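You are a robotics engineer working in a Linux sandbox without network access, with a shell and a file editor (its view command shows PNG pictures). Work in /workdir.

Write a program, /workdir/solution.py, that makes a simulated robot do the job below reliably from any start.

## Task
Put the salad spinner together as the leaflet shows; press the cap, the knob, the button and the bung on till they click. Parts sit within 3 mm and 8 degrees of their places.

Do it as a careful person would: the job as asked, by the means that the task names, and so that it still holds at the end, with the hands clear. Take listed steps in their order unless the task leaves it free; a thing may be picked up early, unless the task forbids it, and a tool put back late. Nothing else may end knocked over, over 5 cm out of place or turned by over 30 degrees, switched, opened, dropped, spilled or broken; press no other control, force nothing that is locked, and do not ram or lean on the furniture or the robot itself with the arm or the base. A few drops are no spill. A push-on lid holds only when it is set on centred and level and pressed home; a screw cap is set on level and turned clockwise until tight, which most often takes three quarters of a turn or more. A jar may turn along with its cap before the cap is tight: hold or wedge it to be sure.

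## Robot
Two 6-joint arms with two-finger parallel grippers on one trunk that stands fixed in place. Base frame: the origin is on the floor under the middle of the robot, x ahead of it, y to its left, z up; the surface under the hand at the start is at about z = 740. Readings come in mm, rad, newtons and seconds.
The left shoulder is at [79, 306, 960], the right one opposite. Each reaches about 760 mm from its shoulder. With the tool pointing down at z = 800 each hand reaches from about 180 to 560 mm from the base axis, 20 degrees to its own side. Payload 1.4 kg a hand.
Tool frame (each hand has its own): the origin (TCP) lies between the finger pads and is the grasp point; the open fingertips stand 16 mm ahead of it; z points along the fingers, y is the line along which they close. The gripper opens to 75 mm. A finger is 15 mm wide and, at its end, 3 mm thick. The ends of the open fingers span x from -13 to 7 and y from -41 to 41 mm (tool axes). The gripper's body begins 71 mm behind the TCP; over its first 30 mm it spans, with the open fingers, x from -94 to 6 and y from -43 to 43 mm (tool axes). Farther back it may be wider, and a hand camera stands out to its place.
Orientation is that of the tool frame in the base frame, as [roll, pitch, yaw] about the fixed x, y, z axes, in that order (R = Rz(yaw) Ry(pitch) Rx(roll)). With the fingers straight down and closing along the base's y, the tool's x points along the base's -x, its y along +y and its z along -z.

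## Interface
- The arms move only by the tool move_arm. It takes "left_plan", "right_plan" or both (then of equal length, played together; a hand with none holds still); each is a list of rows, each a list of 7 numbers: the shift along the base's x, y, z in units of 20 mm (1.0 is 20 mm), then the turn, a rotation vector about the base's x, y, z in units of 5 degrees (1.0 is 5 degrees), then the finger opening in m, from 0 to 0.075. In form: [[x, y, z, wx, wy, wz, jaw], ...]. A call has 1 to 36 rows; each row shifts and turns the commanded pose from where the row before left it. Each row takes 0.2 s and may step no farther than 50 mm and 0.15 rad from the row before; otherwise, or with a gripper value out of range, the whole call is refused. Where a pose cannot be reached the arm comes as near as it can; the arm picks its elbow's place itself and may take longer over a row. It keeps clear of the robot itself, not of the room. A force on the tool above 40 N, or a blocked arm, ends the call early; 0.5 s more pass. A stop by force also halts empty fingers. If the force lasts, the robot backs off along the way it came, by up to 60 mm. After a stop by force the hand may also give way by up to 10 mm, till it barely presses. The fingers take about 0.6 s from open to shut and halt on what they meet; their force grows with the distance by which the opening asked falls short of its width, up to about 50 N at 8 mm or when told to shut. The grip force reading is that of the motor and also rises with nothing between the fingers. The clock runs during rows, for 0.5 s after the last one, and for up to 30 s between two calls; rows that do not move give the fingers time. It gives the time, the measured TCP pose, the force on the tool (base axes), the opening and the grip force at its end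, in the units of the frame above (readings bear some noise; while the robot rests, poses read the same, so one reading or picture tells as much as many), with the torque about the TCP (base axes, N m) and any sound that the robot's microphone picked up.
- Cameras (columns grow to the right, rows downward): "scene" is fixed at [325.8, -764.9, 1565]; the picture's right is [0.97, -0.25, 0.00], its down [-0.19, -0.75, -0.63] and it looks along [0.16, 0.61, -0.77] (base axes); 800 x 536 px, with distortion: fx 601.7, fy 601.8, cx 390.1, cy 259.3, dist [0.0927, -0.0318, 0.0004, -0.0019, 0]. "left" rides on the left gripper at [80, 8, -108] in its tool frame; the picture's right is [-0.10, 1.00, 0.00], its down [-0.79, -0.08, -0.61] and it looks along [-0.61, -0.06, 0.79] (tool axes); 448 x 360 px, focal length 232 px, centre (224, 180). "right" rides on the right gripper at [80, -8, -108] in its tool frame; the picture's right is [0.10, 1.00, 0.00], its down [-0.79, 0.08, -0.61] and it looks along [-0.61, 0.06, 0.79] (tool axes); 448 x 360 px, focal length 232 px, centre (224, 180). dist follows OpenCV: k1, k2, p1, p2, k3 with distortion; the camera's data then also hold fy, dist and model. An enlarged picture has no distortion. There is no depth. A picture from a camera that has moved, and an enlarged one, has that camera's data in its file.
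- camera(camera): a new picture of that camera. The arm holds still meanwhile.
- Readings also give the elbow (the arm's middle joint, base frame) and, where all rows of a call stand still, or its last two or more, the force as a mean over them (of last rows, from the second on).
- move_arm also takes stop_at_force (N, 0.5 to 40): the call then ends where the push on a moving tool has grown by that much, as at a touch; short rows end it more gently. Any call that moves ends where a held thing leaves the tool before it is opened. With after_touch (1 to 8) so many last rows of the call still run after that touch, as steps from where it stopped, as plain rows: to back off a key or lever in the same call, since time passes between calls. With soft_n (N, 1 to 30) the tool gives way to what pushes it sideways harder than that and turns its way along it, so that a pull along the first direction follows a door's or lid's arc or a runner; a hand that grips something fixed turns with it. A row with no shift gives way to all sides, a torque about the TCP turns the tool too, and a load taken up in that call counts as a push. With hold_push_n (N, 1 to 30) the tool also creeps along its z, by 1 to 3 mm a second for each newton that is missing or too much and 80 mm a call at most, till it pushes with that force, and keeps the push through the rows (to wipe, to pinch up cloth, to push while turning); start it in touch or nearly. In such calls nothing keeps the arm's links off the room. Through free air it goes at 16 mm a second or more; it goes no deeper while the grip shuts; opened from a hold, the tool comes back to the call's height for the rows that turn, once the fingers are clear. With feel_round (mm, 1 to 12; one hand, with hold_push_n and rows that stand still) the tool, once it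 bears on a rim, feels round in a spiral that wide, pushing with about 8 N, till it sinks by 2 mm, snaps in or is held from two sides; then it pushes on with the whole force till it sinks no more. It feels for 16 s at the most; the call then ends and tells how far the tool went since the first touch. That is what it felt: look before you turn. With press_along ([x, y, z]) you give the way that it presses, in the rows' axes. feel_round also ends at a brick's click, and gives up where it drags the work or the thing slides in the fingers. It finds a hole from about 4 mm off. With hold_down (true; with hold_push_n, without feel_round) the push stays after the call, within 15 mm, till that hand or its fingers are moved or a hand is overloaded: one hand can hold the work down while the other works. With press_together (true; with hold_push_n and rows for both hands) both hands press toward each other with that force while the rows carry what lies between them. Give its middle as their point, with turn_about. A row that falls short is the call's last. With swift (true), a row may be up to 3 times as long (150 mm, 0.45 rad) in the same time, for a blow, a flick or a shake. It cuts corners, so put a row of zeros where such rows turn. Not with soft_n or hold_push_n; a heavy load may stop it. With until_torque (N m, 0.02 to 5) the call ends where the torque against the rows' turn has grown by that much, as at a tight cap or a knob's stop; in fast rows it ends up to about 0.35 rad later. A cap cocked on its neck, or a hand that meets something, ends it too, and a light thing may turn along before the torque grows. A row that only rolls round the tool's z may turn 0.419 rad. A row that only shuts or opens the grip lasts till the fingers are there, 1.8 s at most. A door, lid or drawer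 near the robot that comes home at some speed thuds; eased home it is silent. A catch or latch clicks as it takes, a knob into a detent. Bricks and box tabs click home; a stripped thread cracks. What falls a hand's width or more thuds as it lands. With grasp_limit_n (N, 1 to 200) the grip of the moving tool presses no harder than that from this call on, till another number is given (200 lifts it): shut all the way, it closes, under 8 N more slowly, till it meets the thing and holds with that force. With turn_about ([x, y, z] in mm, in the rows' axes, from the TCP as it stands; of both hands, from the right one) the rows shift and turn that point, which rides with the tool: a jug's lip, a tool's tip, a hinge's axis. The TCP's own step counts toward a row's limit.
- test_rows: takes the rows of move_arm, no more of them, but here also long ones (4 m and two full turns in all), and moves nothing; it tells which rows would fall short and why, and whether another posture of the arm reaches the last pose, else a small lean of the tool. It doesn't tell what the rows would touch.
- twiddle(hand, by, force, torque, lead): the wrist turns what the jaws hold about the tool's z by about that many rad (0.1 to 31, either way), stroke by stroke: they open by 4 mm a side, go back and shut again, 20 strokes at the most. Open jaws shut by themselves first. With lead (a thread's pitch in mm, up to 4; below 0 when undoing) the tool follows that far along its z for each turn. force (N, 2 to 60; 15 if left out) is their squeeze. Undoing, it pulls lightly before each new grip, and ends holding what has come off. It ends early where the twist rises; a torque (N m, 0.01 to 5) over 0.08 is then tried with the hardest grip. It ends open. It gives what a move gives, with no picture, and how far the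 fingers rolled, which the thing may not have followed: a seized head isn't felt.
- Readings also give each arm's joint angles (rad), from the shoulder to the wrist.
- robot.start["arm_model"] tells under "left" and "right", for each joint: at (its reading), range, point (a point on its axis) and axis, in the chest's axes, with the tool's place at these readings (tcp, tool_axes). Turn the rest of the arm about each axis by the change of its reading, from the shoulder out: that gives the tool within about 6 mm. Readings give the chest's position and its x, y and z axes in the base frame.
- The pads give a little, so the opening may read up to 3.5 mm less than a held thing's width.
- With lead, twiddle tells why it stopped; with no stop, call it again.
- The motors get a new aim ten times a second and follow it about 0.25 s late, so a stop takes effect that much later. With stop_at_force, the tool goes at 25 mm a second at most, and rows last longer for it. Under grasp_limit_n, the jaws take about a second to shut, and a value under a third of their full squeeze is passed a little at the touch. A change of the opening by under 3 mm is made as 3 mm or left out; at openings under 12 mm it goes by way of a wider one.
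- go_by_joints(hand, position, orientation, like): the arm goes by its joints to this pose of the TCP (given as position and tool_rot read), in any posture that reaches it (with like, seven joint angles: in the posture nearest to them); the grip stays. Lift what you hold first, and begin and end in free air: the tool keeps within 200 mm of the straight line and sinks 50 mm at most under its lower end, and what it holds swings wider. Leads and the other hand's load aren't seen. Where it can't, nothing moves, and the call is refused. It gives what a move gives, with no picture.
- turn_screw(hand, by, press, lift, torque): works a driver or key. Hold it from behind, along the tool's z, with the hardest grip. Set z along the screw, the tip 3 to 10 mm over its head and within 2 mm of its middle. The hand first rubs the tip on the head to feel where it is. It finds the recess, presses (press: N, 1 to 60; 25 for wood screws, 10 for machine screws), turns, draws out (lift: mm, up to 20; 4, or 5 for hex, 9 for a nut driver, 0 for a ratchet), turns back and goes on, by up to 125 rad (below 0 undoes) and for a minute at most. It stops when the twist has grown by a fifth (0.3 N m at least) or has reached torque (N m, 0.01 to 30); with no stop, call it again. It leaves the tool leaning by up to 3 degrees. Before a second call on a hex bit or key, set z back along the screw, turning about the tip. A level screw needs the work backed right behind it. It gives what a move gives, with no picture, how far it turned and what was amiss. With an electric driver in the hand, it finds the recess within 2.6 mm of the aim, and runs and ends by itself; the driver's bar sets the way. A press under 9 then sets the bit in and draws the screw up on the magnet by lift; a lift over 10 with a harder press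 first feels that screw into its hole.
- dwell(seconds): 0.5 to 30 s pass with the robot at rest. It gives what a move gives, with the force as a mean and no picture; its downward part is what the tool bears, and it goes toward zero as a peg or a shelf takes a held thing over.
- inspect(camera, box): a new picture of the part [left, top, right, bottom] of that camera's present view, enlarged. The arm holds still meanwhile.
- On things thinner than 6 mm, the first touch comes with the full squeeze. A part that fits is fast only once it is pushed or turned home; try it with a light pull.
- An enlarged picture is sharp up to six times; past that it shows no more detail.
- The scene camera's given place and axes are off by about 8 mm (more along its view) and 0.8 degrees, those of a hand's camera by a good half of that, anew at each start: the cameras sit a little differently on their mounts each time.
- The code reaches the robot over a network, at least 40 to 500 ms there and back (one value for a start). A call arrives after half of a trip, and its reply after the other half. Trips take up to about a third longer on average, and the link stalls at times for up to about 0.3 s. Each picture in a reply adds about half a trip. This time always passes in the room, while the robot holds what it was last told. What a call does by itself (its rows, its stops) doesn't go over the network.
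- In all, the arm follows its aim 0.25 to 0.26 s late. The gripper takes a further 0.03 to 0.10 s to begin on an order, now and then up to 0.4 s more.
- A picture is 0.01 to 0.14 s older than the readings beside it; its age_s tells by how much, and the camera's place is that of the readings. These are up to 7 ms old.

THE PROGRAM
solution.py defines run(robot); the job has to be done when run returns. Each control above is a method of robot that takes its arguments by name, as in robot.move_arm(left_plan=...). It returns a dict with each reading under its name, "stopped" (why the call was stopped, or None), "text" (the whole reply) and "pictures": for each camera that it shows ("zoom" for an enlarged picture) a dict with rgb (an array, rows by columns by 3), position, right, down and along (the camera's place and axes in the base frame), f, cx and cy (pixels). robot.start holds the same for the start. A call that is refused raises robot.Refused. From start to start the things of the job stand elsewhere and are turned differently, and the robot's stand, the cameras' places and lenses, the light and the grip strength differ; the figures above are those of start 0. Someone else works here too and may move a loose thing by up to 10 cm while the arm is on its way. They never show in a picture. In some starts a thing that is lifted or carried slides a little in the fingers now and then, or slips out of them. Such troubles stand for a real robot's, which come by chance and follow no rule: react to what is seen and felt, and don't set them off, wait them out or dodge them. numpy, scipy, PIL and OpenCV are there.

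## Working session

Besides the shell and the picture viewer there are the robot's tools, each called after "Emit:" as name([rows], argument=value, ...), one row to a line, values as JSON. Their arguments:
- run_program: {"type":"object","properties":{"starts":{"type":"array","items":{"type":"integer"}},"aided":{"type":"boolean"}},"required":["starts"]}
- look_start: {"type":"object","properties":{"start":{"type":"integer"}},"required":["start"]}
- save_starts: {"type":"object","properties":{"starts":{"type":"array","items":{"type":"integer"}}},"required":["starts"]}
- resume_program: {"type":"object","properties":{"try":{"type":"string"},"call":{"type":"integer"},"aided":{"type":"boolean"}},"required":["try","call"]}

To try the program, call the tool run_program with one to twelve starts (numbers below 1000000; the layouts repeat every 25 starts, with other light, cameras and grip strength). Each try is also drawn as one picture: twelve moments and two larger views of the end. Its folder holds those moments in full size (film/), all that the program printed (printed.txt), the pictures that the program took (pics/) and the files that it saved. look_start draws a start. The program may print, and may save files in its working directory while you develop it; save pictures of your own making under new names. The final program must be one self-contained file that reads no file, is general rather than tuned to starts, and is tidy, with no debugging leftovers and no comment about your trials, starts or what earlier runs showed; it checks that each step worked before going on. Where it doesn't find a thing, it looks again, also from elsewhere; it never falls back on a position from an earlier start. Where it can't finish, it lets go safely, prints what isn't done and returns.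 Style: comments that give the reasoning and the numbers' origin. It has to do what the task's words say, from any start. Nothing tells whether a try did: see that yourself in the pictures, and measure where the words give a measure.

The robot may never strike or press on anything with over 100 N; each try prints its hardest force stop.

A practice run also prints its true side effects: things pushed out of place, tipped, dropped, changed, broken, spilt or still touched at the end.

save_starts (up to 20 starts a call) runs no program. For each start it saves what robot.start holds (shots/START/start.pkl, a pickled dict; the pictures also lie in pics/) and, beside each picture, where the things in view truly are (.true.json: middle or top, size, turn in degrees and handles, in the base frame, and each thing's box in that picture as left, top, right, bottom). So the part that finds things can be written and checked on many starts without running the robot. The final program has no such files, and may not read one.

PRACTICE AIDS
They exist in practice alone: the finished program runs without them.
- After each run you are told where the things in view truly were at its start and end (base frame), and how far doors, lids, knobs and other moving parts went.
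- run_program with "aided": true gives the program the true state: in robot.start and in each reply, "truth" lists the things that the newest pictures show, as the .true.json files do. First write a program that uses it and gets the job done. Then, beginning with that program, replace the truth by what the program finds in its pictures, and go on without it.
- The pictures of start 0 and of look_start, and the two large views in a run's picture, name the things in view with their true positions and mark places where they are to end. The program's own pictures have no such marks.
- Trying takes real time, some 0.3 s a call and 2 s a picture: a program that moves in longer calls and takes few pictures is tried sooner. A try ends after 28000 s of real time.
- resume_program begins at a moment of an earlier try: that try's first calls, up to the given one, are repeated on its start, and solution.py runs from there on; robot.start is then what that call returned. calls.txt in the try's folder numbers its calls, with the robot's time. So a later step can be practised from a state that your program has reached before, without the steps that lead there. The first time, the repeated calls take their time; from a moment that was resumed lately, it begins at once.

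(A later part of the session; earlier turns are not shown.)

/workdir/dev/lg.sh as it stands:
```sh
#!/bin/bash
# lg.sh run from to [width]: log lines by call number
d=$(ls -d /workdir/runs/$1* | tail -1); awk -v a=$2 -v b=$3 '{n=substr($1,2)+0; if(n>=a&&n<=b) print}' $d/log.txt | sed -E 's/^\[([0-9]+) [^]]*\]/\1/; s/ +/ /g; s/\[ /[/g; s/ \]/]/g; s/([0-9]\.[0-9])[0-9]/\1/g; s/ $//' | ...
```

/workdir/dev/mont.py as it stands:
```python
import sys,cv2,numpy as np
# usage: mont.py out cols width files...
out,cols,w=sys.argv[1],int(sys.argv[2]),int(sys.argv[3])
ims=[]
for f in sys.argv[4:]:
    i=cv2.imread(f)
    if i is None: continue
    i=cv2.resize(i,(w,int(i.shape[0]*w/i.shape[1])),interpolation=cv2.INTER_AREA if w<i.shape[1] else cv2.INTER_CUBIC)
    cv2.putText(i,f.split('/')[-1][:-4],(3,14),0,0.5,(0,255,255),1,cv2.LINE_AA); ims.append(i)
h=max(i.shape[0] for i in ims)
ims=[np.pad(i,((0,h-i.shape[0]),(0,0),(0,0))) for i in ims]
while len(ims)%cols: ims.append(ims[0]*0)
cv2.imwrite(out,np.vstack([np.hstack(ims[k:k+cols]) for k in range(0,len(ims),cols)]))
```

```bash
cd /workdir; dev/lg.sh 021_start77 700 768 150 | grep -vE "fit .* (lid|bowl) " | cut -c1-140
```

```text
700 move l 3 [-0.2 0.0 -8.8] -> [402.2 67.1 897.6] F [2.4 -2.1 1.] w 9.9 57.5
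700 steer 18.3 at [-0.8 0.7 18.1] slant 0.2 doubt 0.8
701 fit left px6.0 plunger m0.8 n53 s0.1 ok d [0. 0.0 -0.0] [0.1 0.1 -0.]
702 fit scene plunger not visible
702 seen at [-0.3 0.9 18.1] slant 0.3 doubt 0.4
704 move r 22 [299.7 418.3 20.9] -> [377.1 -135.6 1024.4] F [-0.2 -0.5 -0.1] w 74.8 0.0
705 fit right px0.7 wheel m0.8 n70 s5.4 ok d [-2.1 -0.2 -1.6] [0.4 0.7 -9.7]
705 fit right plate not visible
705 fit right basket not visible
706 fit left px6.0 plunger m0.8 n53 s0.0 ok d [-0.0 0.0 -0.0] [0.0 0.0 0.]
707 fit scene plunger not visible
708 fit right px3.8 plunger m0.1 n25 s0.3 BAD d [-0.2 0.1 0.2] [-0.0 -0.1 0.0]
708 seen at [-0.2 1.0 18.1] slant 0.4 doubt 0.4
709 move l 1 [0.3 -0.9 -1.6] -> [402.9 66.8 896.9] F [-2.3 1.3 -0.2] w 9.9 57.5
709 steer 16.5 at [-0.0 0.9 17.7] slant 0.3 doubt 0.4
710 fit left px6.0 plunger m0.8 n53 s0.0 ok d [-0.0 0.0 0.] [0.0 0.0 -0.]
711 fit scene plunger not visible
712 fit right px3.8 plunger m0.1 n26 s0.2 BAD d [-0.1 0.0 0.1] [0.0 0.0 0.0]
712 seen at [0.1 0.8 18.0] slant 0.4 doubt 0.3
713 move l 1 [-0.0 -0.8 -2.0] -> [403.4 65.5 896.8] F [-1.6 1.1 0.9] w 9.9 56.7
713 steer 16.0 at [0.9 0.1 17.8] slant 0.4 doubt 0.3
714 move l 1 [-0.8 -0.1 -1.8] -> [403.3 64.8 895.1] F [-0.4 0.5 1.] w 9.9 57.5
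714 steer 16.0 at [0.8 -0.5 16.1] slant 0.6 doubt 0.4
715 move l 1 [-0.7 0.6 -0.1] -> [402. 66. 892.8] F [1.6 -0.8 1.2] w 9.9 56.6
715 steer 16.0 at [-0.7 0.5 13.8] slant 0.4 doubt 0.5
716 move l 1 [0.8 -0.5 -2.] -> [402.8 65.3 892.3] F [-0.9 -0.3 0.8] w 9.9 56.8
716 steer 11.9 at [0.2 -0.1 13.3] slant 0.4 doubt 0.5
717 move l 1 [-0.1 0.1 -2.] -> [403.1 65.3 890.7] F [0.6 -0.4 1.] w 9.9 57.9
717 steer 11.3 at [0.4 -0.2 11.7] slant 0.5 doubt 0.5
718 move l 1 [-0.3 0.2 -2.] -> [402.2 65.2 888.1] F [0.7 0. 0.9] w 9.9 56.7
718 steer 9.7 at [-0.3 -0.1 9.1] slant 0.4 doubt 0.5
719 move l 1 [0.4 0.1 -0.8] -> [403.4 65.9 887.8] F [-0.8 0.1 0.4] w 9.9 56.8
719 steer 8.3 at [0.1 -0.4 8.8] slant 0.5 doubt 0.5
720 move l 1 [-0.1 0.4 -3.5] -> [402.9 66.2 885.6] F [3.1 -2.7 8.3] w 9.9 57.1
720 steer 5.3 at [-0.3 -0.0 6.6] slant 0.4 doubt 0.5
721 move l 1 [0. 0. 3.3] -> [402.9 66.2 886.] F [3.9 -1.7 5.7] w 9.9 56.7
722 move l 1 [0. 0. 2.2] -> [404.3 65.9 887.3] F [-2.3 1.3 -1.1] w 9.9 57.3
723 fit left px5.9 plunger m0.8 n29 s0.1 ok d [-0.0 0.0 0.] [0.1 0.0 0.]
724 fit scene plunger not visible
725 fit right plunger not visible
725 seen at [1.4 0.1 8.5] slant 0.7 doubt 0.7
725 CAUGHT
726 move l 2 [-1.3 -0.1 6.0] -> [403.4 64.6 890.5] F [0.6 -0.3 -1.7] w 9.9 57.5
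726 steer 14.5 at [1.1 -0.3 11.7] slant 0.6 doubt 0.7
727 move l 1 [-1.1 0.3 0.0] -> [402.9 64.9 891.5] F [3.1 -2.4 0.1] w 9.9 56.9
727 steer 11.7 at [0.6 -0.0 12.7] slant 0.6 doubt 0.7
728 move l 2 [-0.6 0.0 -7.] -> [398.8 67.4 886.8] F [3.4 -2.1 2.] w 9.9 57.5
728 steer 5.7 at [-3.8 2.5 8.0] slant 0.5 doubt 0.8
729 move l 2 [3.8 -2.5 -2.7] -> [403. 64.3 885.8] F [-3.4 2.4 -0.7] w 9.9 56.9
729 steer 5.3 at [0.6 -0.6 6.9] slant 0.4 doubt 0.8
730 move l 1 [-0.5 0.6 -1.6] -> [402.8 64.3 885.6] F [3.5 -1.8 7.2] w 9.9 56.5
730 steer 5.3 at [0.4 -0.6 6.7] slant 0.4 doubt 0.8
731 move l 1 [0. 0. 2.8] -> [402.9 64.2 885.9] F [0.8 0. 4.5] w 9.9 57.0
732 move l 1 [0. 0. 1.8] -> [403.2 64.1 886.6] F [-1.5 3. -1.5] w 9.9 57.1
733 fit left px5.8 plunger m0.8 n25 s0.0 ok d [-0.0 -0. 0.0] [0. -0.0 -0.]
734 fit scene plunger not visible
735 fit right plunger not visible
735 seen at [1.0 0.2 7.8] slant 0.7 doubt 0.9
735 CAUGHT
736 move l 2 [-1. -0.2 6.0] -> [404.2 62.8 891.] F [-0.9 0.5 -1.8] w 9.9 56.9
736 steer 13.9 at [2.4 -0.8 12.2] slant 0.9 doubt 0.9
737 move l 1 [-2.3 0.8 0.0] -> [401.4 63.7 891.1] F [4.2 -1.5 0.1] w 9.9 57.1
737 steer 12.3 at [-0.6 0.0 12.4] slant 0.5 doubt 0.9
738 move l 2 [0.6 -0.0 -7.] -> [399.4 65.9 886.4] F [3. -2.4 2.5] w 9.9 56.9
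738 steer 5.4 at [-3.2 1.8 7.7] slant 0.4 doubt 1.0
739 move l 2 [3.2 -1.8 -2.4] -> [401.8 64.1 885.8] F [-3.4 2.6 1.3] w 9.9 56.9
739 steer 5.3 at [-0.6 -0. 7.1] slant 0.4 doubt 1.0
740 move l 1 [0.6 0.0 -1.8] -> [402.2 64.3 885.3] F [-3.7 3.1 5.2] w 9.9 56.8
740 steer 5.3 at [-0.5 -0.0 6.5] slant 0.4 doubt 1.0
741 move l 1 [0.6 0.0 -1.2] -> [402. 64.4 885.4] F [-1.1 1.4 6.7] w 9.9 57.5
741 steer 5.3 at [-0.8 0.0 6.6] slant 0.5 doubt 1.0
742 move l 1 [0.8 -0.0 -1.3] -> [402.1 64.6 885.2] F [0.9 -0.3 9.3] w 9.9 57.0
742 steer 5.3 at [-0.8 0.0 6.4] slant 0.4 doubt 1.0
743 move l 1 [0. 0. 3.7] -> [402.2 64.1 885.8] F [-4. 3.2 2.2] w 9.9 57.3
744 fit left px5.8 plunger m0.8 n21 s0.0 ok d [0.0 -0.0 -0.0] [-0.0 -0.2 0.]
745 fit scene plunger not visible
746 fit right plunger not visible
746 seen at [-0.8 -0.0 7.3] slant 0.5 doubt 1.1
746 CAUGHT
747 move l 2 [0.9 0.0 6.] -> [407.6 61.7 889.5] F [-2.4 2.1 -0.5] w 9.9 57.3
747 steer 13.4 at [4.7 -3.0 11.2] slant 1.2 doubt 1.2
748 move l 2 [-4.0 2.9 0.1] -> [405.3 63.9 888.4] F [1.8 -2.6 -0.5] w 9.9 57.7
748 steer 11.2 at [2.3 -0.5 10.1] slant 0.6 doubt 1.2
749 move l 2 [0. 0. 0.] -> [404.6 65. 888.2] F [-2. 0.8 -0.4] w 19.9 0.0
750 move l 3 [0.1 1.4 21.5] -> [405.3 66.4 906.3] F [0.2 -0.4 -1.6] w 19.9 0.1
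751 fit left px5.6 plunger m0.3 n94 s2.9 BAD d [0.4 0.2 1.0] [1.2 -1.3 -0.0]
752 fit scene plunger not visible
753 fit right plunger not visible
753 seen at [-0. -0. 0.] slant 0.0 doubt 0.4
754 fit left px5.7 plunger m0.5 n109 s4.7 LOOSE d [4.2 -4.2 -0.8] [7.6 2.0 -2.8]
755 fit scene plunger not visible
756 fit right px3.8 plunger m0.2 n28 s2.1 BAD d [1.6 -0.9 -1.3] [0.2 0.4 -0.1]
756 seen at [-0.4 -1.4 4.5] slant 7.5 doubt 1.3
757 fit left px5.8 plunger m0.5 n112 s1.1 LOOSE d [4.8 -2.5 -0.7] [1.0 0.6 -2.4]
758 fit scene plunger not visible
759 fit right px3.8 plunger m0.3 n24 s1.5 BAD d [1.2 -0.8 -1.0] [0.2 0.1 -0.0]
759 seen at [-0.5 -2.1 4.0] slant 8.2 doubt 1.2
759 TROUBLE the plunger has not come to rest in its place
759 ===== plunger left from [420. 65. 859.] t8 lean 11>10 w 12 drop 5.0 cost 3.1/3.1
761 move r 22 [-299.1 -419.3 -20.4] -> [80.2 -551.8 1004.9] F [-0.4 -2.5 1.] w 74.8 0.2
763 move l 9 [6.1 -10.3 -4.2] -> [410.6 55.3 906.5] F [1.1 -0.3 1.1] w 24.9 0.1
764 fit left px1.3 wheel m0.7 n114 s1.4 ok d [-0.9 -0.2 -0.7] [0.1 0.7 0.5]
764 fit left plate not visible
764 fit left basket not visible
765 fit left px7.0 plunger m0.2 n132 s1.2 BAD d [0.2 -1.0 0.3] [0.3 -0.0 -0.6]
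766 fit scene plunger not visible
766 TROUBLE the plunger is not where it was
```

```bash
cd /workdir; cat src/20_shapes.py; ls runs/021_start77/v | awk '$0>="0715" && $0<"0770"' | grep jpg | tr '\n' ' '; ls tmp/*.png | head -50
```

```text
# ======================================================================================
# Shapes: the parts, the boards and the hand
# ======================================================================================


class Turned:
    """Solids of revolution about upright axes, each (x, y, profile).

    A profile lists (radius, height) from the bottom, up the outside and over the top.
    The circles at the radius `teeth` are those of a gear's jagged rim."""

    def __init__(self, *solids, teeth=None):
        bands, creases, cloud = [], [], []
        for x, y, profile in solids:
            p = np.array(profile, float)
            run = np.diff(p, axis=0)
            normals = unit(run[:, ::-1] * [1, -1])
            bands += [(x, y, *a, *b, *n) for a, b, n in zip(p, p[1:], normals)]
            closed = np.allclose(p[0], p[-1])
            for i, corner in enumerate(p[:len(p) - closed]):
                a, b = normals[i - 1 if i or closed else 0], normals[min(i, len(normals) - 1)]
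                bend = np.arctan2(a[0] * b[1] - a[1] * b[0], a @ b)
                if not closed and i in (0, len(p) - 1):
                    bend = np.pi / 2  # an open end meets another solid
                if corner[0] > 0:
                    creases.append((x, y, *corner, *a, *b, bend))
        self.bands, self.creases, self.teeth = np.array(bands), np.array(creases), teeth
        for x, y, r0, z0, r1, z1, _, _ in bands:
            gap = np.clip(max(r0, r1) / 7, 3, 9)
            for share in np.linspace(0, 1, int(np.hypot(r1 - r0, z1 - z0) / gap) + 2):
                r = r0 + share * (r1 - r0)
                a = np.linspace(0, 2 * np.pi, int(2 * np.pi * r / gap) + 1, endpoint=False)
                cloud += zip(x + r * np.cos(a), y + r * np.sin(a), 0 * a + z0 + share * (z1 - z0))
        # The outward-facing bands' hulls together make the silhouette.
        ring = about(2, np.arange(0, 360, 15) * DEG)[:, :3, 0]
        self.hulls = [np.r_[r0 * ring + (x, y, z0), r1 * ring + (x, y, z1)]
                      for x, y, r0, z0, r1, z1, outward, _ in bands if outward > 0.05]
        self.cloud = np.unique(np.round(cloud, 2), axis=0)
        self.radius, self.height = norm(self.cloud[:, :2]).max(), self.cloud[:, 2].max()
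        self.middle = UP * self.height / 2
        self.size = np.hypot(self.radius, self.height / 2)
        self.large = self.radius > 20

    def top(self, points):
        """The height of the upper surface over or under each point, leaving out pins and sockets."""
        _, _, r0, z0, r1, z1, _, _ = self.bands[(self.bands[:, 7] > 0.05) & (self.bands[:, 2] > 15)].T
        share = (norm(points[:, None, :2]) - r0) / (r1 - r0)
        heights = z0 + np.clip(share, 0, 1) * (z1 - z0)
        return np.where((share >= 0) & ((share <= 1) | (r1 < 15)), heights, -np.inf).max(1)

    def blocks(self, points, eye):
        """Which of the lines from the points to the eye run through the shape."""
        x0, y0, r0, z0, r1, z1 = self.bands[:, :6].T
        x, y, z = points[:, :1] - x0, points[:, 1:2] - y0, points[:, 2:] - z0
        dx, dy, dz = unit(eye - points).T[..., None]
        flat = z0 == z1
        with np.errstate(all="ignore"):
            t = -z / dz
            r = np.hypot(x + t * dx, y + t * dy)
            hit = flat & (t > 0) & ((r - r0) * (r - r1) <= 0)
            slope = (r1 - r0) / np.where(flat, 1, z1 - z0)
            r = r0 + slope * z
            a, b = dx * dx + dy * dy - (slope * dz) ** 2, x * dx + y * dy - r * slope * dz
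            root = np.sqrt(b * b - a * (x * x + y * y - r * r))
            for t in ((-b - root) / a, (-b + root) / a):
                share = (z + t * dz) / (z1 - z0)
                hit |= ~flat & (t > 0) & (share >= 0) & (share <= 1)
        return hit.any(1)

    def edges(self, eye, gap):
        """Points on the creases and outlines that the eye sees, their tangents, and their
        outward normals (zero where the edge is no outline)."""
        creases = self.creases
        if self.teeth and gap < 1.5:  # so fine a look would see the single teeth
            creases = creases[creases[:, 2] != self.teeth]
        counts = np.clip(2 * np.pi * creases[:, 2] / gap, 10, 240).astype(int)
        a = np.concatenate([np.arange(n) * 2 * np.pi / n for n in counts])
        c = np.repeat(creases, counts, axis=0)
        out = np.c_[np.cos(a), np.sin(a), 0 * a]
        points = out * c[:, 2:3] + c[:, [0, 1, 3]]
        sides = out * c[:, 4:5] + UP * c[:, 5:6], out * c[:, 6:7] + UP * c[:, 7:8]
        one, other = ((side * (eye - points)).sum(1) > 0 for side in sides)
        outline = (one != other) & (c[:, 8] > 0)
        sharp = np.abs(c[:, 8]) > 32 * DEG  # a softer bend shows only as an outline
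        rows = [np.c_[points, -out[:, 1], out[:, 0], 0 * a, sum(sides), outline][outline | one & other & sharp]]
        for x, y, r0, z0, r1, z1, nr, nz in self.bands[self.bands[:, 6] > 0.05]:
            grazing = (r0 - nz * (eye[2] - z0) / nr) / np.hypot(eye[0] - x, eye[1] - y)
            if abs(grazing) >= 1:
                continue
            n = int(np.clip(np.hypot(r1 - r0, z1 - z0) / gap, 1, 40))
            for a in np.arctan2(eye[1] - y, eye[0] - x) + np.arccos(grazing) * np.array([-1, 1]):
                out = np.array([np.cos(a), np.sin(a), 0])
                run = out * (r1 - r0) + UP * (z1 - z0)
                rows.append(np.c_[out * r0 + (x, y, z0) + (np.arange(n)[:, None] + 0.5) / n * run,
                                  np.tile(np.r_[run, out * nr + UP * nz, 1], (n, 1))])
        rows = np.vstack(rows)
        rows = rows[~self.blocks(rows[:, :3] + 0.15 * rows[:, 6:9], eye)]
        return rows[:, :3], unit(rows[:, 3:6]), rows[:, 6:9] * rows[:, 9:]


class Wire:
    """Straight edges along paths of points."""

    def __init__(self, *paths):
        self.lines = [pair for path in paths for pair in itertools.pairwise(np.array(path, float))]
        self.middle = np.mean(self.lines, axis=(0, 1))
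        self.size = norm(np.array(self.lines) - self.middle).max()

    def edges(self, eye, gap):
        rows = [np.r_[a + share * (b - a), unit(b - a)] for a, b in self.lines
                for share in np.linspace(0, 1, int(norm(b - a) / gap) + 3)[1:-1]]
        rows = np.array(rows)
        return rows[:, :3], rows[:, 3:], 0 * rows[:, 3:]


def lathe(*profile, teeth=None):
    return Turned((0, 0, profile), teeth=teeth)


def pin(x, y, radius, foot, top):
    return x, y, [(radius, foot), (radius, top - 1), (radius - 1, top), (0, top)]


def dome(radius, foot):
    return [(radius, foot), (0.93 * radius, foot + 1.1), (0.78 * radius, foot + 1.9), (0.45 * radius, foot + 2.7),
            (0, foot + 3)]


def socket(x, outer, inner, foot, top):
    return x, 0, [(outer, foot), (outer, top), (inner + 1, top), (inner, top - 1), (inner, foot)]


# The parts' measures come from enlarged pictures of them.
PLANET_PINS = [25.5 * np.array([np.cos(a), np.sin(a)]) for a in np.radians([90, 210, 330])]
BRAKE_X, BUNG_X, CRANK_X = -73.0, 73.0, 33.0
SHAPES = {
    "bowl": lathe((0, 0), (66, 0), (72, 5), (90, 100), (87, 100), (68.5, 5), (3.5, 5), (3.5, 30), (0, 30)),
    "basket": lathe((4.5, 0), (62, 0), (78, 78), (76, 78), (60.7, 4), (9, 4), (9, 20),
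                    (4.5, 20), (4.5, 0)),
    "plate": lathe((0, 0), (72, 0), (72, 5.3), (79, 5.3), (79, 8.3), (6, 8.3), (6, 73), (5, 74), (0, 74)),
    "lid": Turned((0, 0, [(6.7, 8), (92, 8), (92, 0), (95, 0), (95, 11), (53, 11), (53, 23),
                          (49, 23), (48, 22), (48, 11), (6.7, 11), (6.7, 8)]),
                  socket(BRAKE_X, 11, 6.4, 11, 25), socket(BUNG_X, 14.5, 10.8, 11, 19),
                  *[pin(x, y, 3, 11, 27) for x, y in PLANET_PINS]),
    "sun": lathe((6.5, 0), (11.8, 0), (11.8, 10), (9.4, 10), (9.4, 19), (6.5, 19), (6.5, 0), teeth=11.8),
    "planet": lathe((3.5, 0), (16.4, 0), (16.4, 10), (7, 10), (7, 19), (3.5, 19), (3.5, 0), teeth=16.4),
    "wheel": Turned((0, 0, [(6.7, 0), (47, 0), (47, 25), (12, 25), (12, 37), (6.7, 37), (6.7, 0)]),
                    pin(CRANK_X, 0, 4, 25, 41)),
    "collar": lathe((6.5, 0), (11, 0), (11, 9), (6.5, 9), (6.5, 0)),
    "knob": lathe((0, 17), (4.3, 17), (4.3, 0), (7.8, 0), (7.8, 17.7), (11.4, 30), (11.4, 44), (6.9, 49), (0, 49)),
    "cap": lathe((0, 9), (6.4, 9), (6.4, 0), (12, 0), *dome(12, 12)),
    "plunger": lathe((0, 0), (6, 0), (6, 23), (0, 23)),
    "button": lathe((0, 17), (11.4, 17), (11.4, 0), (15, 0), *dome(15, 20)),
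    "bung": lathe((0, 0), (9.3, 0), (10.5, 1.2), (10.5, 6), (14.5, 6), (14.5, 9), (6.5, 9), (6.5, 22),
                  (5.5, 23), (0, 23)),
}
REVERSIBLE = "collar", "plunger"  # the same either way up
TABLE_Z, BOARD_Z = 740.0, 748.0
BOARD_HALF = np.array([167.5, 150.0])
BOARD = Wire([(x, y, 0) for x, y in BOARD_HALF * [(1, 1), (1, -1), (-1, -1), (-1, 1), (1, 1)]])


class Convex:
    """The hull of some points, thought larger by pad."""

    def __init__(self, points, pad=0.0):
        hull = ConvexHull(np.array(points, float))
        self.corners, self.pad = hull.points[hull.vertices], pad
        self.planes = np.unique(np.round(hull.equations, 4), axis=0)
        self.middle = (self.corners.min(0) + self.corners.max(0)) / 2
        self.size = norm(self.corners - self.middle).max() + pad

    def distance(self, points):
        """A lower bound of each point's distance, negative inside."""
        return (points @ self.planes[:, :3].T + self.planes[:, 3]).max(1) - self.pad

    def blocks(self, points, eye, margin):
        above = points @ self.planes[:, :3].T + self.planes[:, 3] - margin
        rate = (eye - points) @ self.planes[:, :3].T
        crossing = -above / np.where(rate == 0, 1e-9, rate)
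        return np.where(rate < 0, crossing, 0).max(1, initial=0) < np.where(rate < 0, 1, crossing).min(1, initial=1)


def box(xs, ys, zs, pad=0.0):
    return Convex(list(itertools.product(xs, ys, zs)), pad)


# A finger as its own camera shows it: (z, x of its slanting back, thickness). Its front
# edge runs straight at x = 6. The pad grips about the point PAD.
FINGER = [(13.2, -7.1, 3.0), (-11.8, -28.6, 7.6), (-45.5, -57.7, 21.9), (-71, -72, 26)]
PAD = np.array([-1.5, 0, 10])
HAND_BODY = box((-94, 6), (-43, 43), (-101, -71), 3)  # as the robot's description gives it
WRIST = Convex([(x, y, z) for z, r in ((-101, 32), (-190, 62), (-275, 62))
                for x in (-44 - r, -44 + r) for y in (-r, r)], 3)
BOOM = box((-15, 80), (-12, 12), (-126, -112), 3)
CAMERA_BOX = box((72, 101), (-19, 19), (-131, -102), 3)
SIGHT = Convex([(x, y, z) for x, z, r in ((70, -90, 3), (14, -8, 7)) for y in (-r, r) for x in (x - r, x + r)])  # camera to pads
ARM_LINK = box((-55, 55), (-45, 45), (-40, 300))


@functools.cache
def hand_pieces(width):
    """Convex pieces of the hand at this opening, in the tool's frame; the fingers come first."""
    pieces = []
    for side in (1, -1):
        rings = [[(x, side * (width / 2 + y), z) for x in (6, back) for y in (0, thick)]
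                 for z, back, thick in FINGER]
        tip = [(6, side * (width / 2 + y), 16) for y in (0, 2.5)]
        pieces += [Convex(tip + rings[0] + rings[1]), Convex(rings[1] + rings[2] + rings[3])]
    return pieces + [HAND_BODY, WRIST, BOOM, CAMERA_BOX]


def finger_edges(width):
    """The edges of the open fingers that their own camera sees best."""
    paths = [[(6, 2.5, 16), (6, 7.6, -11.8), (6, 21.9, -45.5)],
             [(4.7, 0.13, 16), (-7.1, -0.35, 13.2), (-36.5, 1.2, -20.9)]]
    return Wire(*[[(x, side * (width / 2 + y), z) for x, y, z in path] for path in paths for side in (1, -1)])
0723l.jpg 0724s.jpg 0725r.jpg 0733l.jpg 0734s.jpg 0735r.jpg 0744l.jpg 0745s.jpg 0746r.jpg 0751l.jpg 0752s.jpg 0753r.jpg 0754l.jpg 0755s.jpg 0756r.jpg 0757l.jpg 0758s.jpg 0759r.jpg 0764l.jpg 0765l.jpg 0766s.jpg tmp/a.png
tmp/b.png
tmp/c.png
tmp/d.png
tmp/e.png
tmp/f.png
tmp/k.png
tmp/lay0.png
tmp/lay12.png
tmp/lay18.png
tmp/lay24.png
tmp/lay30.png
tmp/lay36.png
tmp/lay6.png
tmp/leaf.png
tmp/leaf_a.png
tmp/leaf_b.png
tmp/leaf_c.png
tmp/m.png
tmp/m2.png
```

```bash
cd /workdir; R=runs/021_start77; python3 dev/mont.py tmp/m.png 3 520 $R/v/0701l.jpg $R/v/0708r.jpg $R/v/0723l.jpg $R/v/0751l.jpg $R/v/0756r.jpg $R/v/0765l.jpg; ls $R/pics | tail -3; ls $R/film
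```

```text
951_zoom.png
952_zoom.json
952_zoom.png
00_0s.png
01_46s.png
02_84s.png
03_121s.png
04_196s.png
05_302s.png
06_467s.png
07_611s.png
08_757s.png
09_886s.png
10_1087s.png
11_1274s.png
```

View /workdir/tmp/m.png

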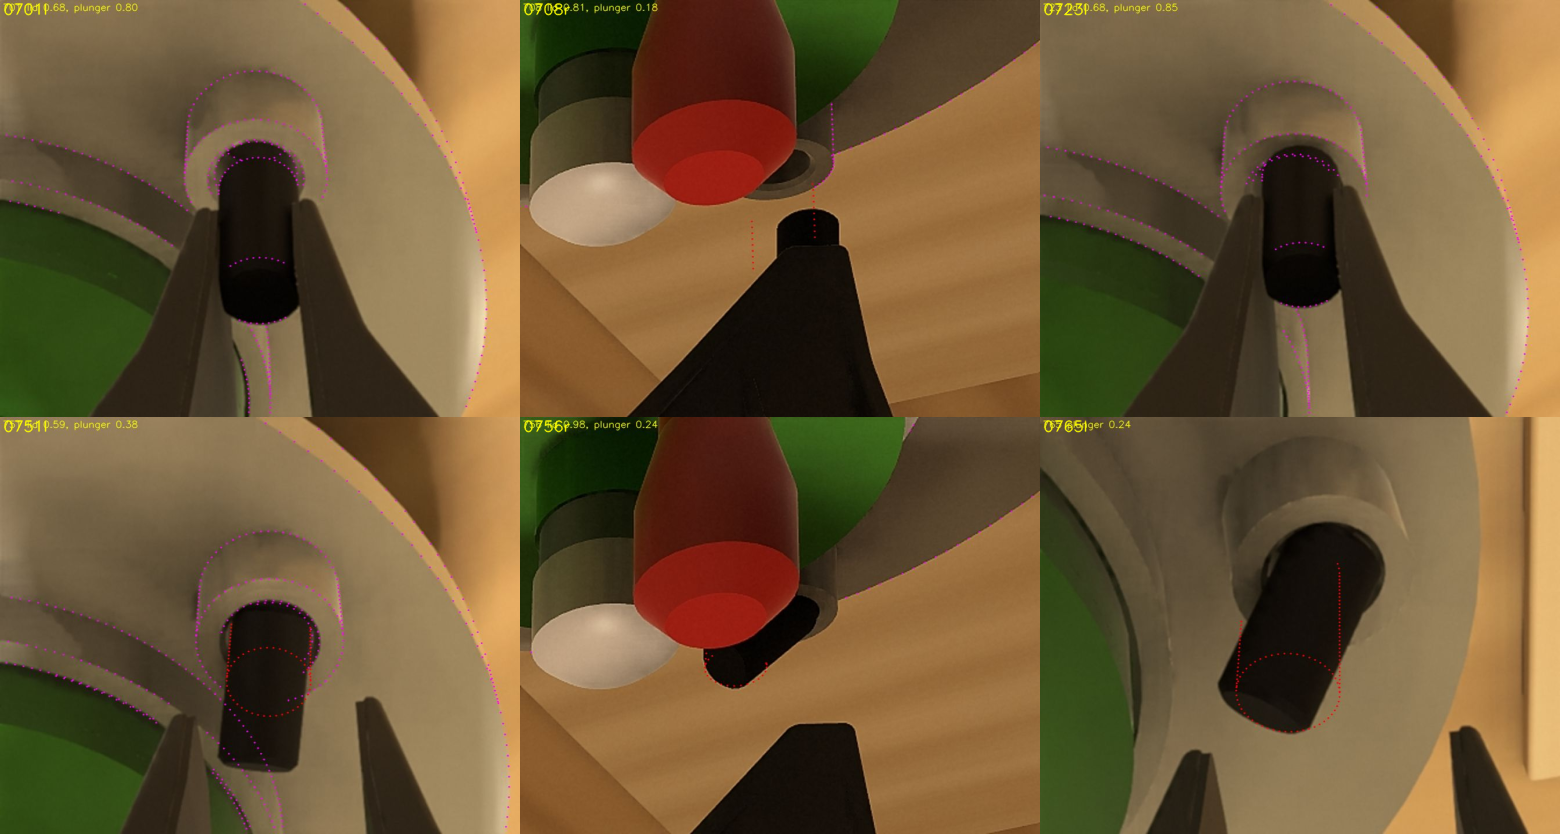

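```bash
cd /workdir; dev/lg.sh 021_start77 673 699 150 | cut -c1-150;  R=runs/021_start77; ls $R/v | awk '$0>="0673" && $0<"0700"' | grep jpg | tr '\n' ' '; grep -h -E "in hand|at grasp" runs/021_start7*/log.txt | cut -c1-120
```

```text
673 fit right px2.7 lid m0.8 n423 s0.5 ok d [0.0 0.1 0.0] [0.0 0.2 0.0]
673 fit right px2.8 wheel m0.9 n268 s0.2 ok d [0.1 0.1 -0.1] [-0.0 0.2 0.0]
673 fit right px3.1 knob m0.8 n123 s5.6 ok d [-1.3 0.0 -0.0] [-0.0 0.1 -1.4]
673 seen at [-0.4 -0.3 0.2] slant 0.1 doubt 0.4
673 truth [([381.0, -27.0, 894.0], 0, [869.0, 918.0])] [([408.0, -10.0, 790.0], 0, [740.0, 840.0])]
673 ===== plunger left from [491. 140. 759.] t0 lean 5>5 w 12 drop 5.0 cost 1.9/1.9
675 move r 25 [-345.5 -390.0 -20.9] -> [80.1 -550.8 1005.2] F [0.1 -2.8 0.9] w 74.8 0.0
677 move l 16 [116.3 160.5 -138.5] -> [481.2 135.9 807.8] F [-0.3 -0.2 0.6] w 31.4 0.0
678 fit left basket not visible
678 fit left px1.0 bowl m0.8 n45 s3.2 ok d [-1.1 -1.3 1.] [-0.1 0.1 0.0]
679 fit left px7.0 plunger m0.7 n176 s4.5 LOOSE d [0.7 -1.0 -5.0] [-0.0 -0.0 0.0]
680 fit scene px3.5 plunger m0.9 n10 s0.1 BAD d [-0.1 0.4 0.] [0. -0. 0.]
681 move l 2 [0.3 -3.1 -20.6] -> [481.2 133.3 787.3] F [-1.2 0.2 1.3] w 31.4 0.0
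682 fit left px8.5 plunger m0.8 n191 s1.3 ok d [0.8 -0.2 -1.1] [-0.2 -0.1 0.0]
683 move l 2 [0.5 0.2 -7.6] -> [481.4 132.7 778.7] F [-3.2 0.9 1.] w 31.4 0.1
684 move l 1 [1.4 0.0 -3.2] -> [483. 132.7 775.6] F [-2.9 0.9 1.5] w 31.4 0.2
684 at grasp, off [-0.0 0.3 0.0 0.1 -0.1 0.1]
685 move l 2 [0. 0. 0.] -> [483.8 132.1 774.5] F [-4.1 0.6 0.8] w 9.9 57.3
686 move l 6 [-0.1 1.0 25.9] -> [484.5 132.8 795.6] F [0.6 -0.4 -1.3] w 9.9 57.5
687 fit left px6.6 plunger m0.8 n58 s4.4 ok d [2.4 -1.8 -2.3] [-0.9 -1.0 -0.]
687 in hand [-2.4 -0.3 2.3 0.2 -1.3 -0.0]
689 move l 11 [-81.4 -67.0 166.6] -> [403.6 66.1 963.1] F [1.1 0.2 -1.1] w 9.9 57.0
690 fit left px0.9 wheel m0.6 n71 s1.6 LOOSE d [0.5 0.7 3.1] [-0.3 -1.0 -0.3]
690 fit left px0.9 lid m0.6 n320 s0.6 ok d [-0.8 -0.5 -0.2] [-0.1 0.1 -0.4]
690 fit left plate not visible
690 fit left basket not visible
690 fit left bowl not visible
691 fit left px6.6 plunger m0.9 n59 s0.7 ok d [0.5 -0.6 -1.1] [0.3 0.0 -0.0]
692 move l 1 [-0.3 0.1 0.] -> [403.5 66.2 963.5] F [-0.8 0.6 -0.8] w 9.9 57.0
692 steer 84.1 at [1.1 0.0 84.1] slant 0.3 doubt 1.7
693 fit left px4.0 lid m0.7 n433 s0.0 ok d [0.0 0.0 -0.0] [-0.0 -0.0 0.0]
693 fit left px6.8 plunger m0.9 n48 s0.2 ok d [0.1 -0.1 -0.3] [0.1 0.0 -0.]
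694 fit scene px3.9 lid m0.7 n476 s0.4 ok d [-0.1 -0.2 -0.0] [-0. -0.1 0.2]
694 fit scene plunger not visible
694 seen at [1.2 -0.1 84.0] slant 0.3 doubt 0.6
695 move l 6 [-0.7 0.3 -12.] -> [400.2 67.5 953.4] F [3.9 -2.3 0.9] w 9.9 57.1
695 steer 72.1 at [-2.3 1.7 73.8] slant 1.0 doubt 0.7
696 move l 6 [2.3 -1.1 -12.0] -> [402.2 66.8 940.7] F [3.7 -2.9 1.] w 9.9 56.5
696 steer 61.9 at [-0.4 0.4 61.1] slant 0.3 doubt 0.7
697 move l 6 [0.7 -0.3 -12.0] -> [403.8 66.4 930.] F [-0.3 -0.7 0.3] w 9.9 57.1
697 steer 49.2 at [0.8 -0.4 50.4] slant 0.2 doubt 0.7
698 move l 6 [-0.5 0.5 -12.] -> [402.9 66.7 916.9] F [2.8 -1.6 -0.2] w 9.9 56.9
698 steer 38.5 at [-0.0 0.1 37.3] slant 0.2 doubt 0.8
699 move l 6 [0.2 -0.1 -12.] -> [403.4 66.5 906.6] F [0.6 -1.6 0.6] w 9.9 56.9
699 steer 25.4 at [0.3 -0.0 27.1] slant 0.2 doubt 0.8
0673r.jpg 0678l.jpg 0679l.jpg 0680s.jpg 0682l.jpg 0687l.jpg 0690l.jpg 0691l.jpg 0693l.jpg 0694s.jpg [126 189s r179] at grasp, off [-0.68  0.02  0.46 -0.03  0.18 -0.06]
[129 192s r181] in hand [-3.43 -0.27 -0.58 -0.68 -0.57  0.23]
[153 226s r212] at grasp, off [ 0.52  0.11  0.17 -0.09  0.02  0.25]
[156 228s r215] in hand [ 0.84 -0.07 -0.83  0.05  0.34 -0.01]
[196 272s r257] at grasp, off [-0.39  1.12 -0.23  0.08  0.13  0.32]
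[199 275s r261] in hand [ 0.45  0.02 -0.04  0.22  0.05 -0.08]
[245 323s r316] at grasp, off [-0.64  0.05 -0.02 -0.15 -0.09 -0.02]
[248 325s r321] in hand [-0.83  0.27  0.89 -1.03  0.39 -2.03]
[342 414s r431] at grasp, off [-0.37 -0.3   0.38 -0.01 -0.16 -0.21]
[345 416s r435] in hand [-0.5  -0.01 -0.13  0.23 -0.25 -0.16]
[439 500s r547] at grasp, off [-0.72 -0.42  0.33  0.06 -0.12 -0.32]
[442 502s r551] in hand [-0.15 -0.09 -1.57  0.28  0.22 -0.2 ]
[71 105s r113] at grasp, off [ 1.79 -0.63  1.02 -0.28 -0.36 -0.11]
[74 108s r117] in hand [-2.51  0.   -2.5   0.09 -0.3  -0.02]
[111 158s r169] at grasp, off [-0.02  0.35  0.21 -0.06 -0.18  0.4 ]
[114 161s r171] in hand [-0.21  0.02 -0.88  0.21 -0.31 -0.06]
[157 217s r223] at grasp, off [-0.    0.51  0.65  0.21 -0.11 -0.06]
[160 220s r227] in hand [-2.09  0.22 -0.44 -0.39 -0.16 -1.49]
[233 305s r328] at grasp, off [-0.65 -0.28  0.63 -0.14  0.27 -0.13]
[236 308s r331] in hand [ 0.86  0.   -1.39 -0.    0.27  0.  ]
[292 389s r416] at grasp, off [ 0.11  0.19  0.68 -0.15 -0.1  -0.22]
[295 392s r419] in hand [ 0.43 -0.15 -1.08  0.6   0.17 -0.05]
[340 449s r485] at grasp, off [-1.41 -0.2   0.2  -0.06  0.24 -0.1 ]
[343 452s r488] in hand [ 0.45 -0.12 -0.8   0.53  0.04 -0.09]
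[410 536s r600] at grasp, off [-1.52  0.4  -0.15 -0.01  0.61  0.26]
[413 538s r604] in hand [ 0.93 -0.05 -1.19  0.23  0.83 -0.16]
[451 587s r667] at grasp, off [ 1.89 -0.93  0.39 -0.03 -0.4   0.04]
[454 590s r671] in hand [-4.17 -0.16 -0.69 -0.26 -0.37  2.16]
[503 666s r770] at grasp, off [ 0.21  0.53  0.06  0.18  0.04 -0.07]
[506 668s r774] in hand [-0.09  0.07 -0.53 -0.23  0.03  0.04]
[547 726s r847] at grasp, off [-0.53  2.87 -0.44  0.56  0.11  0.17]
[550 729s r851] in hand [ 0.95  0.04 -2.19 -0.16 -0.11  0.08]
[599 794s r938] at grasp, off [ 0.88  0.38 -0.    0.11 -0.02  0.2 ]
[602 797s r941] in hand [-0.92 -0.3   0.14 -0.28  0.03 -0.49]
[620 823s r964] at grasp, off [-0.66 -0.68  0.04 -0.02  0.11 -0.3 ]
[623 826s r967] in hand [ 2.04 -0.11 -0.91  0.04  1.74 -0.06]
[684 916s r1151] at grasp, off [-0.06  0.3   0.01  0.13 -0.17  0.17]
[687 920s r1154] in hand [-2.46 -0.37  2.3   0.25 -1.35 -0.02]
```

```bash
cd /workdir; R=runs/021_start77; python3 dev/mont.py tmp/m.png 3 520 $R/v/0679l.jpg $R/v/0682l.jpg $R/v/0687l.jpg; cat src/40_fitting.py
```

```text
# ======================================================================================
# Laying a shape's edges on those of a picture
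# ======================================================================================

FAINT = 0.02  # an edge of this contrast (in log brightness) is as likely grain as not


class View:
    """A picture, free of distortion, with the camera that took it."""

    def __init__(self, camera, picture):
        self.camera, self.rgb, self.f = camera, picture["rgb"], picture["f"]
        self.centre = np.array([picture["cx"], picture["cy"]]) - 0.5  # pixel middles are whole
        self.extent = np.array(self.rgb.shape[1::-1])
        if "dist" in picture:
            K = np.array([[self.f, 0, self.centre[0]], [0, self.f, self.centre[1]], [0, 0, 1]])
            lens = K * [[1, 1, 1], [1, picture["fy"] / self.f, 1], [1, 1, 1]]
            self.rgb = cv2.undistort(self.rgb, lens, np.array(picture["dist"], float), None, K)
        # In logarithms an edge is as strong in the shade as in the light; the added 25
        # keeps the grain of the darks down.
        red, green, blue = np.log(self.rgb.astype(np.float32) + 25).transpose(2, 0, 1)
        self.image = np.dstack([(red + green + blue) / 3, 1.5 * (red - green), green - blue])
        self.blurs = {}

    def pixels(self, points):
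        return points[..., :2] / points[..., 2:] * self.f + self.centre

    def shows(self, points, border=3):
        u = self.pixels(points)
        return (points[..., 2] > 20) & np.all((u > border) & (u < self.extent - 1 - border), axis=-1)

    def blurred(self, sigma):
        sigma = round(sigma, 1)
        if sigma not in self.blurs:
            self.blurs[sigma] = cv2.GaussianBlur(self.image, (0, 0), sigma)
        return self.blurs[sigma]

    def contrast(self):
        slope = np.hypot(*(norm(cv2.Sobel(self.blurred(1.5), -1, i, 1 - i)) / 8 for i in (0, 1)))
        return slope / (slope + FAINT)

    def nearest_edges(self, u, normals, reach):
        """For each pixel, how far along its normal the likeliest edge lies, and how sure it is."""
        sigma = max(0.7, reach / 5)
        steps = np.arange(-1.5 * sigma - reach, reach + 1.6 * sigma, 0.7 * sigma)
        steps -= steps.mean()
        along = normals[:, ::-1] * [1, -1] * 1.5 * sigma
        at = np.float32((u + along * [[[-1]], [[0]], [[1]]]).reshape(-1, 1, 2)
                        + np.tile(normals, (3, 1))[:, None] * steps[:, None])
        cut = cv2.remap(self.blurred(sigma), at[..., 0], at[..., 1], cv2.INTER_CUBIC,
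                        borderMode=cv2.BORDER_REPLICATE).reshape(3, len(u), -1, 3).mean(0)
        slope = norm(cut[:, 2:] - cut[:, :-2]) / 1.4
        before, here, after = slope[:, :-2], slope[:, 1:-1], slope[:, 2:]
        sure = here ** 2 / (here ** 2 + FAINT ** 2) * ((here >= before) & (here > after))
        best = (np.sqrt(here) * sure * np.exp(-0.5 * (steps[2:-2] / (0.6 * reach)) ** 2)).argmax(1)
        before, here, after, sure = (a[np.arange(len(u)), best] for a in (before, here, after, sure))
        between = (before - after) / np.minimum(before - 2 * here + after, -1e-9)
        return steps[2:-2][best] + 0.35 * sigma * np.clip(between, -1, 1), sure

    def grain(self, sigma):
        """Which way the edges run at this blur: the cosine and sine of twice their normal's angle,
        fading where they are faint. The two maps are smaller than the picture by the scale given last."""
        scale = max(1.0, sigma / 1.3)
        image = cv2.resize(self.blurred(sigma), None, fx=1 / scale, fy=1 / scale, interpolation=cv2.INTER_LINEAR)
        gx, gy = (cv2.Sobel(image, -1, i, 1 - i, scale=sigma / scale / 8) for i in (1, 0))
        xx, xy, yy = (gx * gx).sum(2), (gx * gy).sum(2), (gy * gy).sum(2)
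        return (xx - yy) / (xx + yy + FAINT ** 2), 2 * xy / (xx + yy + FAINT ** 2), scale

    def agreement(self, u, normals, sigma):
        """How well each row of pixels lies on edges with these normals, from -1 to 1."""
        *maps, scale = self.grain(sigma)
        at = np.float32((u + 0.5) / scale - 0.5)
        straight, slanted = (cv2.remap(image, at[..., 0], at[..., 1], cv2.INTER_LINEAR) for image in maps)
        a, b = normals.T
        return (straight * (a * a - b * b) + slanted * 2 * a * b).mean(-1)

    def best_shifts(self, u, normals, cov, sigma, count):
        """The shifts that lay most of these pixels on edges that run their way."""
        *maps, scale = self.grain(sigma)
        r = int(min(3.5 * np.sqrt(np.diag(cov).max()) / scale + 2, 60))
        straight, slanted = (np.pad(image, r + 1) for image in maps)
        score = np.zeros((2 * r + 1, 2 * r + 1), np.float32)
        for (x, y), (a, b) in zip(np.round((u + 0.5) / scale + 0.5).astype(int), normals):
            window = np.s_[y:y + 2 * r + 1, x:x + 2 * r + 1]
            score += (a * a - b * b) * straight[window] + 2 * a * b * slanted[window]
        shifts = np.moveaxis(np.mgrid[-r:r + 1, -r:r + 1][::-1], 0, -1) * scale
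        score = score / len(u) - 0.012 * (shifts @ inverse(cov + np.eye(2) * scale ** 2) * shifts).sum(-1)
        peaks = (score == cv2.dilate(score, np.ones((3, 3)))) & (score > score.max() - 0.15)
        return shifts[peaks][np.argsort(-score[peaks])[:count]]


def nothing_hidden(points):
    return np.zeros(len(points), bool)


class Fit:
    """The pose of a shape in one view, from a guess M (in the camera's frame) with covariance cov.

    hidden(points) tells which points other things cover. `match` is the share of the
    shape's edges that were found, `count` how many were looked for; `info` and `pull` are
    the measurement of the step from M."""

    def __init__(self, view, shape, M, cov, hidden, starts=3, thorough=False):
        self.view, self.shape, self.guess, self.hidden = view, shape, M, hidden
        self.depth = max(norm(put(M, shape.middle)), 50)
        self.px = view.f / self.depth  # pixels to the mm
        self.fine = max(2.0, 0.5 * self.px)  # the shapes are good to some tenths of a mm
        self.cov = cov + np.diag(spread(0.1, 0.05) ** 2)
        self.match, self.merit, self.count, self.surprise, self.pose = 0.0, -np.inf, 0, 0.0, M
        u, normals, motion, _ = self.sample(M, 5)
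        if len(u) < 8:
            return
        # Of the doubt, a mere shift is searched for, and the rest sets how far to feel.
        shift = motion.mean(0)
        shift_cov = shift @ self.cov @ shift.T
        gain = self.cov @ shift.T @ inverse(shift_cov)
        across = np.einsum("ni,nij->nj", normals, motion)
        rest = np.sqrt(np.mean((across @ (self.cov - gain @ shift @ self.cov) * across).sum(1)))
        reach = np.clip(2.5 * rest, 1.5 * self.fine, 24)
        shifts = [np.zeros(2)]
        if np.sqrt(np.trace(shift_cov)) > 0.6 * self.fine:
            u, normals, _, _ = self.sample(M, max(4, reach))
            if len(u) >= 8:
                shifts = view.best_shifts(u, normals, shift_cov, max(1, reach / 4), starts)
        for start in shifts:
            self.refine(gain @ start, reach)
        if thorough and self.match < 0.75:
            for step in self.swarm(np.sqrt(np.mean((across @ self.cov * across).sum(1)))):
                self.refine(step, min(reach, 2.5 * self.fine))

    @property
    def good(self):
        # A shape laid on mere wood grain and shadows finds a third of its edges at the most.
        return self.match > 0.5 and self.count >= 14 and self.surprise < 25

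    def swarm(self, width):
        """A few steps that lay the shape on edges, bred from many drawn at random from the doubt,
        which spreads the edges by `width` pixels. This finds what a turn or a change of distance
        has put out of the reach of refine()."""
        M, random = self.guess, np.random.default_rng(0)
        points, normals = self.visible(M, 4)[0], self.sample(M, 4)[1]
        points, normals = points[::len(points) // 120 + 1] - M[:3, 3], normals[::len(points) // 120 + 1]
        root, trials = np.linalg.cholesky(self.cov), np.zeros((1, 6))
        for scatter in 1.3, 0.4, 0.2, 0.1, 0.05:
            trials = np.repeat(trials, 1600 // len(trials), 0) + scatter * random.normal(size=(1600, 6))
            steps = trials @ root.T
            moved = points @ Rotation.from_rotvec(steps[:, 3:]).as_matrix().mT + (M[:3, 3] + steps[:, :3])[:, None]
            u = self.view.pixels(moved)
            score = self.view.agreement(u, normals, np.clip(0.3 * scatter * width, 1, 6)) - 0.004 * norm(trials) ** 2
            best = []  # the likeliest, but no two alike
            for i in np.argsort(-score)[:300]:
                apart = np.abs(((u[best] - u[i]) * normals).sum(-1)).mean(-1)
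                if len(best) < 40 and np.all(apart > max(0.25 * scatter * width, 0.7 * self.fine)):
                    best.append(i)
            trials = trials[np.resize(best, 40)]
        return steps[best[:4]]

    def visible(self, M, gap):
        """The shape's edges as the view shows them at M, in the camera's frame."""
        points, tangents, outward = self.shape.edges(inverse(M)[:3, 3], gap / self.px)
        points = put(M, points)
        keep = self.view.shows(points)
        if keep.any():
            keep[keep] = ~self.hidden(points[keep])
        return points[keep], tangents[keep] @ M[:3, :3].T, outward[keep] @ M[:3, :3].T

    def sample(self, M, gap):
        """Pixels on the shape's edges, their normals, their motion with a step of M, and
        whether the normal points out of (1) or into (-1) an outline."""
        points, tangents, outward = self.visible(M, gap)
        slide = np.concatenate([np.tile(np.eye(2), (len(points), 1, 1)),
                                -points[:, :2, None] / points[:, 2:, None]], 2) * self.view.f / points[:, 2:, None]
        normals = unit(np.einsum("nij,nj->ni", slide, tangents))[:, ::-1] * [1, -1]
        motion = np.concatenate([slide, np.cross((points - M[:3, 3])[:, None], slide)], 2)
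        return self.view.pixels(points), normals, motion, np.sign(np.einsum("ni,nij,nj->n", normals, slide, outward))

    def refine(self, step, reach):
        # A seventh unknown takes up the blur and glare that swell an outline, by 0.4 px or so.
        x, prior = np.r_[step, 0], np.diag(np.full(7, 1 / 0.4 ** 2))
        prior[:6, :6] = inverse(self.cov)
        rounds = int(np.ceil(np.log(reach / self.fine) / np.log(1.5))) + 1
        for reach in [*np.geomspace(reach, self.fine, rounds), self.fine]:
            u, normals, motion, outward = self.sample(nudged(self.guess, x[:6]), max(4, reach))
            if len(u) < 8:
                return
            J = np.c_[np.einsum("ni,nij->nj", normals, motion), outward]
            found, sure = self.view.nearest_edges(u, normals, reach)
            value = found + J[:, :6] @ x[:6]
            # Neighbouring points share their errors, so they count as 40 at the most.
            worth = sure * min(0.5, 40 / len(u)) / (reach / 5) ** 2
            for _ in range(4):
                miss = (value - J @ x) / (reach / 3)
                weight = worth / (1 + miss ** 2) ** 2
                info, pull = J.T @ (J * weight[:, None]), J.T @ (weight * value)
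                x = np.linalg.solve(info + prior, pull)
        match = np.mean(sure / (1 + miss ** 4))
        merit = match - 0.01 * x @ prior @ x
        if merit > self.merit:
            self.match, self.merit, self.count, self.pose = match, merit, len(u), nudged(self.guess, x[:6])
            swell = info[:6, 6] / (info[6, 6] + prior[6, 6])
            info, pull = info[:6, :6] - np.outer(swell, info[6, :6]), pull[:6] - swell * pull[6]
            # No picture is trusted beyond the shape's own errors and a fifth of a pixel.
            side, line = 0.07 + 0.2 / self.px, unit(put(self.guess, self.shape.middle))
            floor = np.diag(np.r_[[side] * 3, [2 * side / self.shape.size] * 3] ** 2)
            floor[:3, :3] += np.outer(line, line) * (0.5 * side * self.depth / self.shape.size) ** 2
            soften = inverse(np.eye(6) + info @ floor)
            self.info, self.pull = soften @ info, soften @ pull
            step = np.linalg.solve(self.info + prior[:6, :6], self.pull)
            self.surprise = step @ prior[:6, :6] @ step
```

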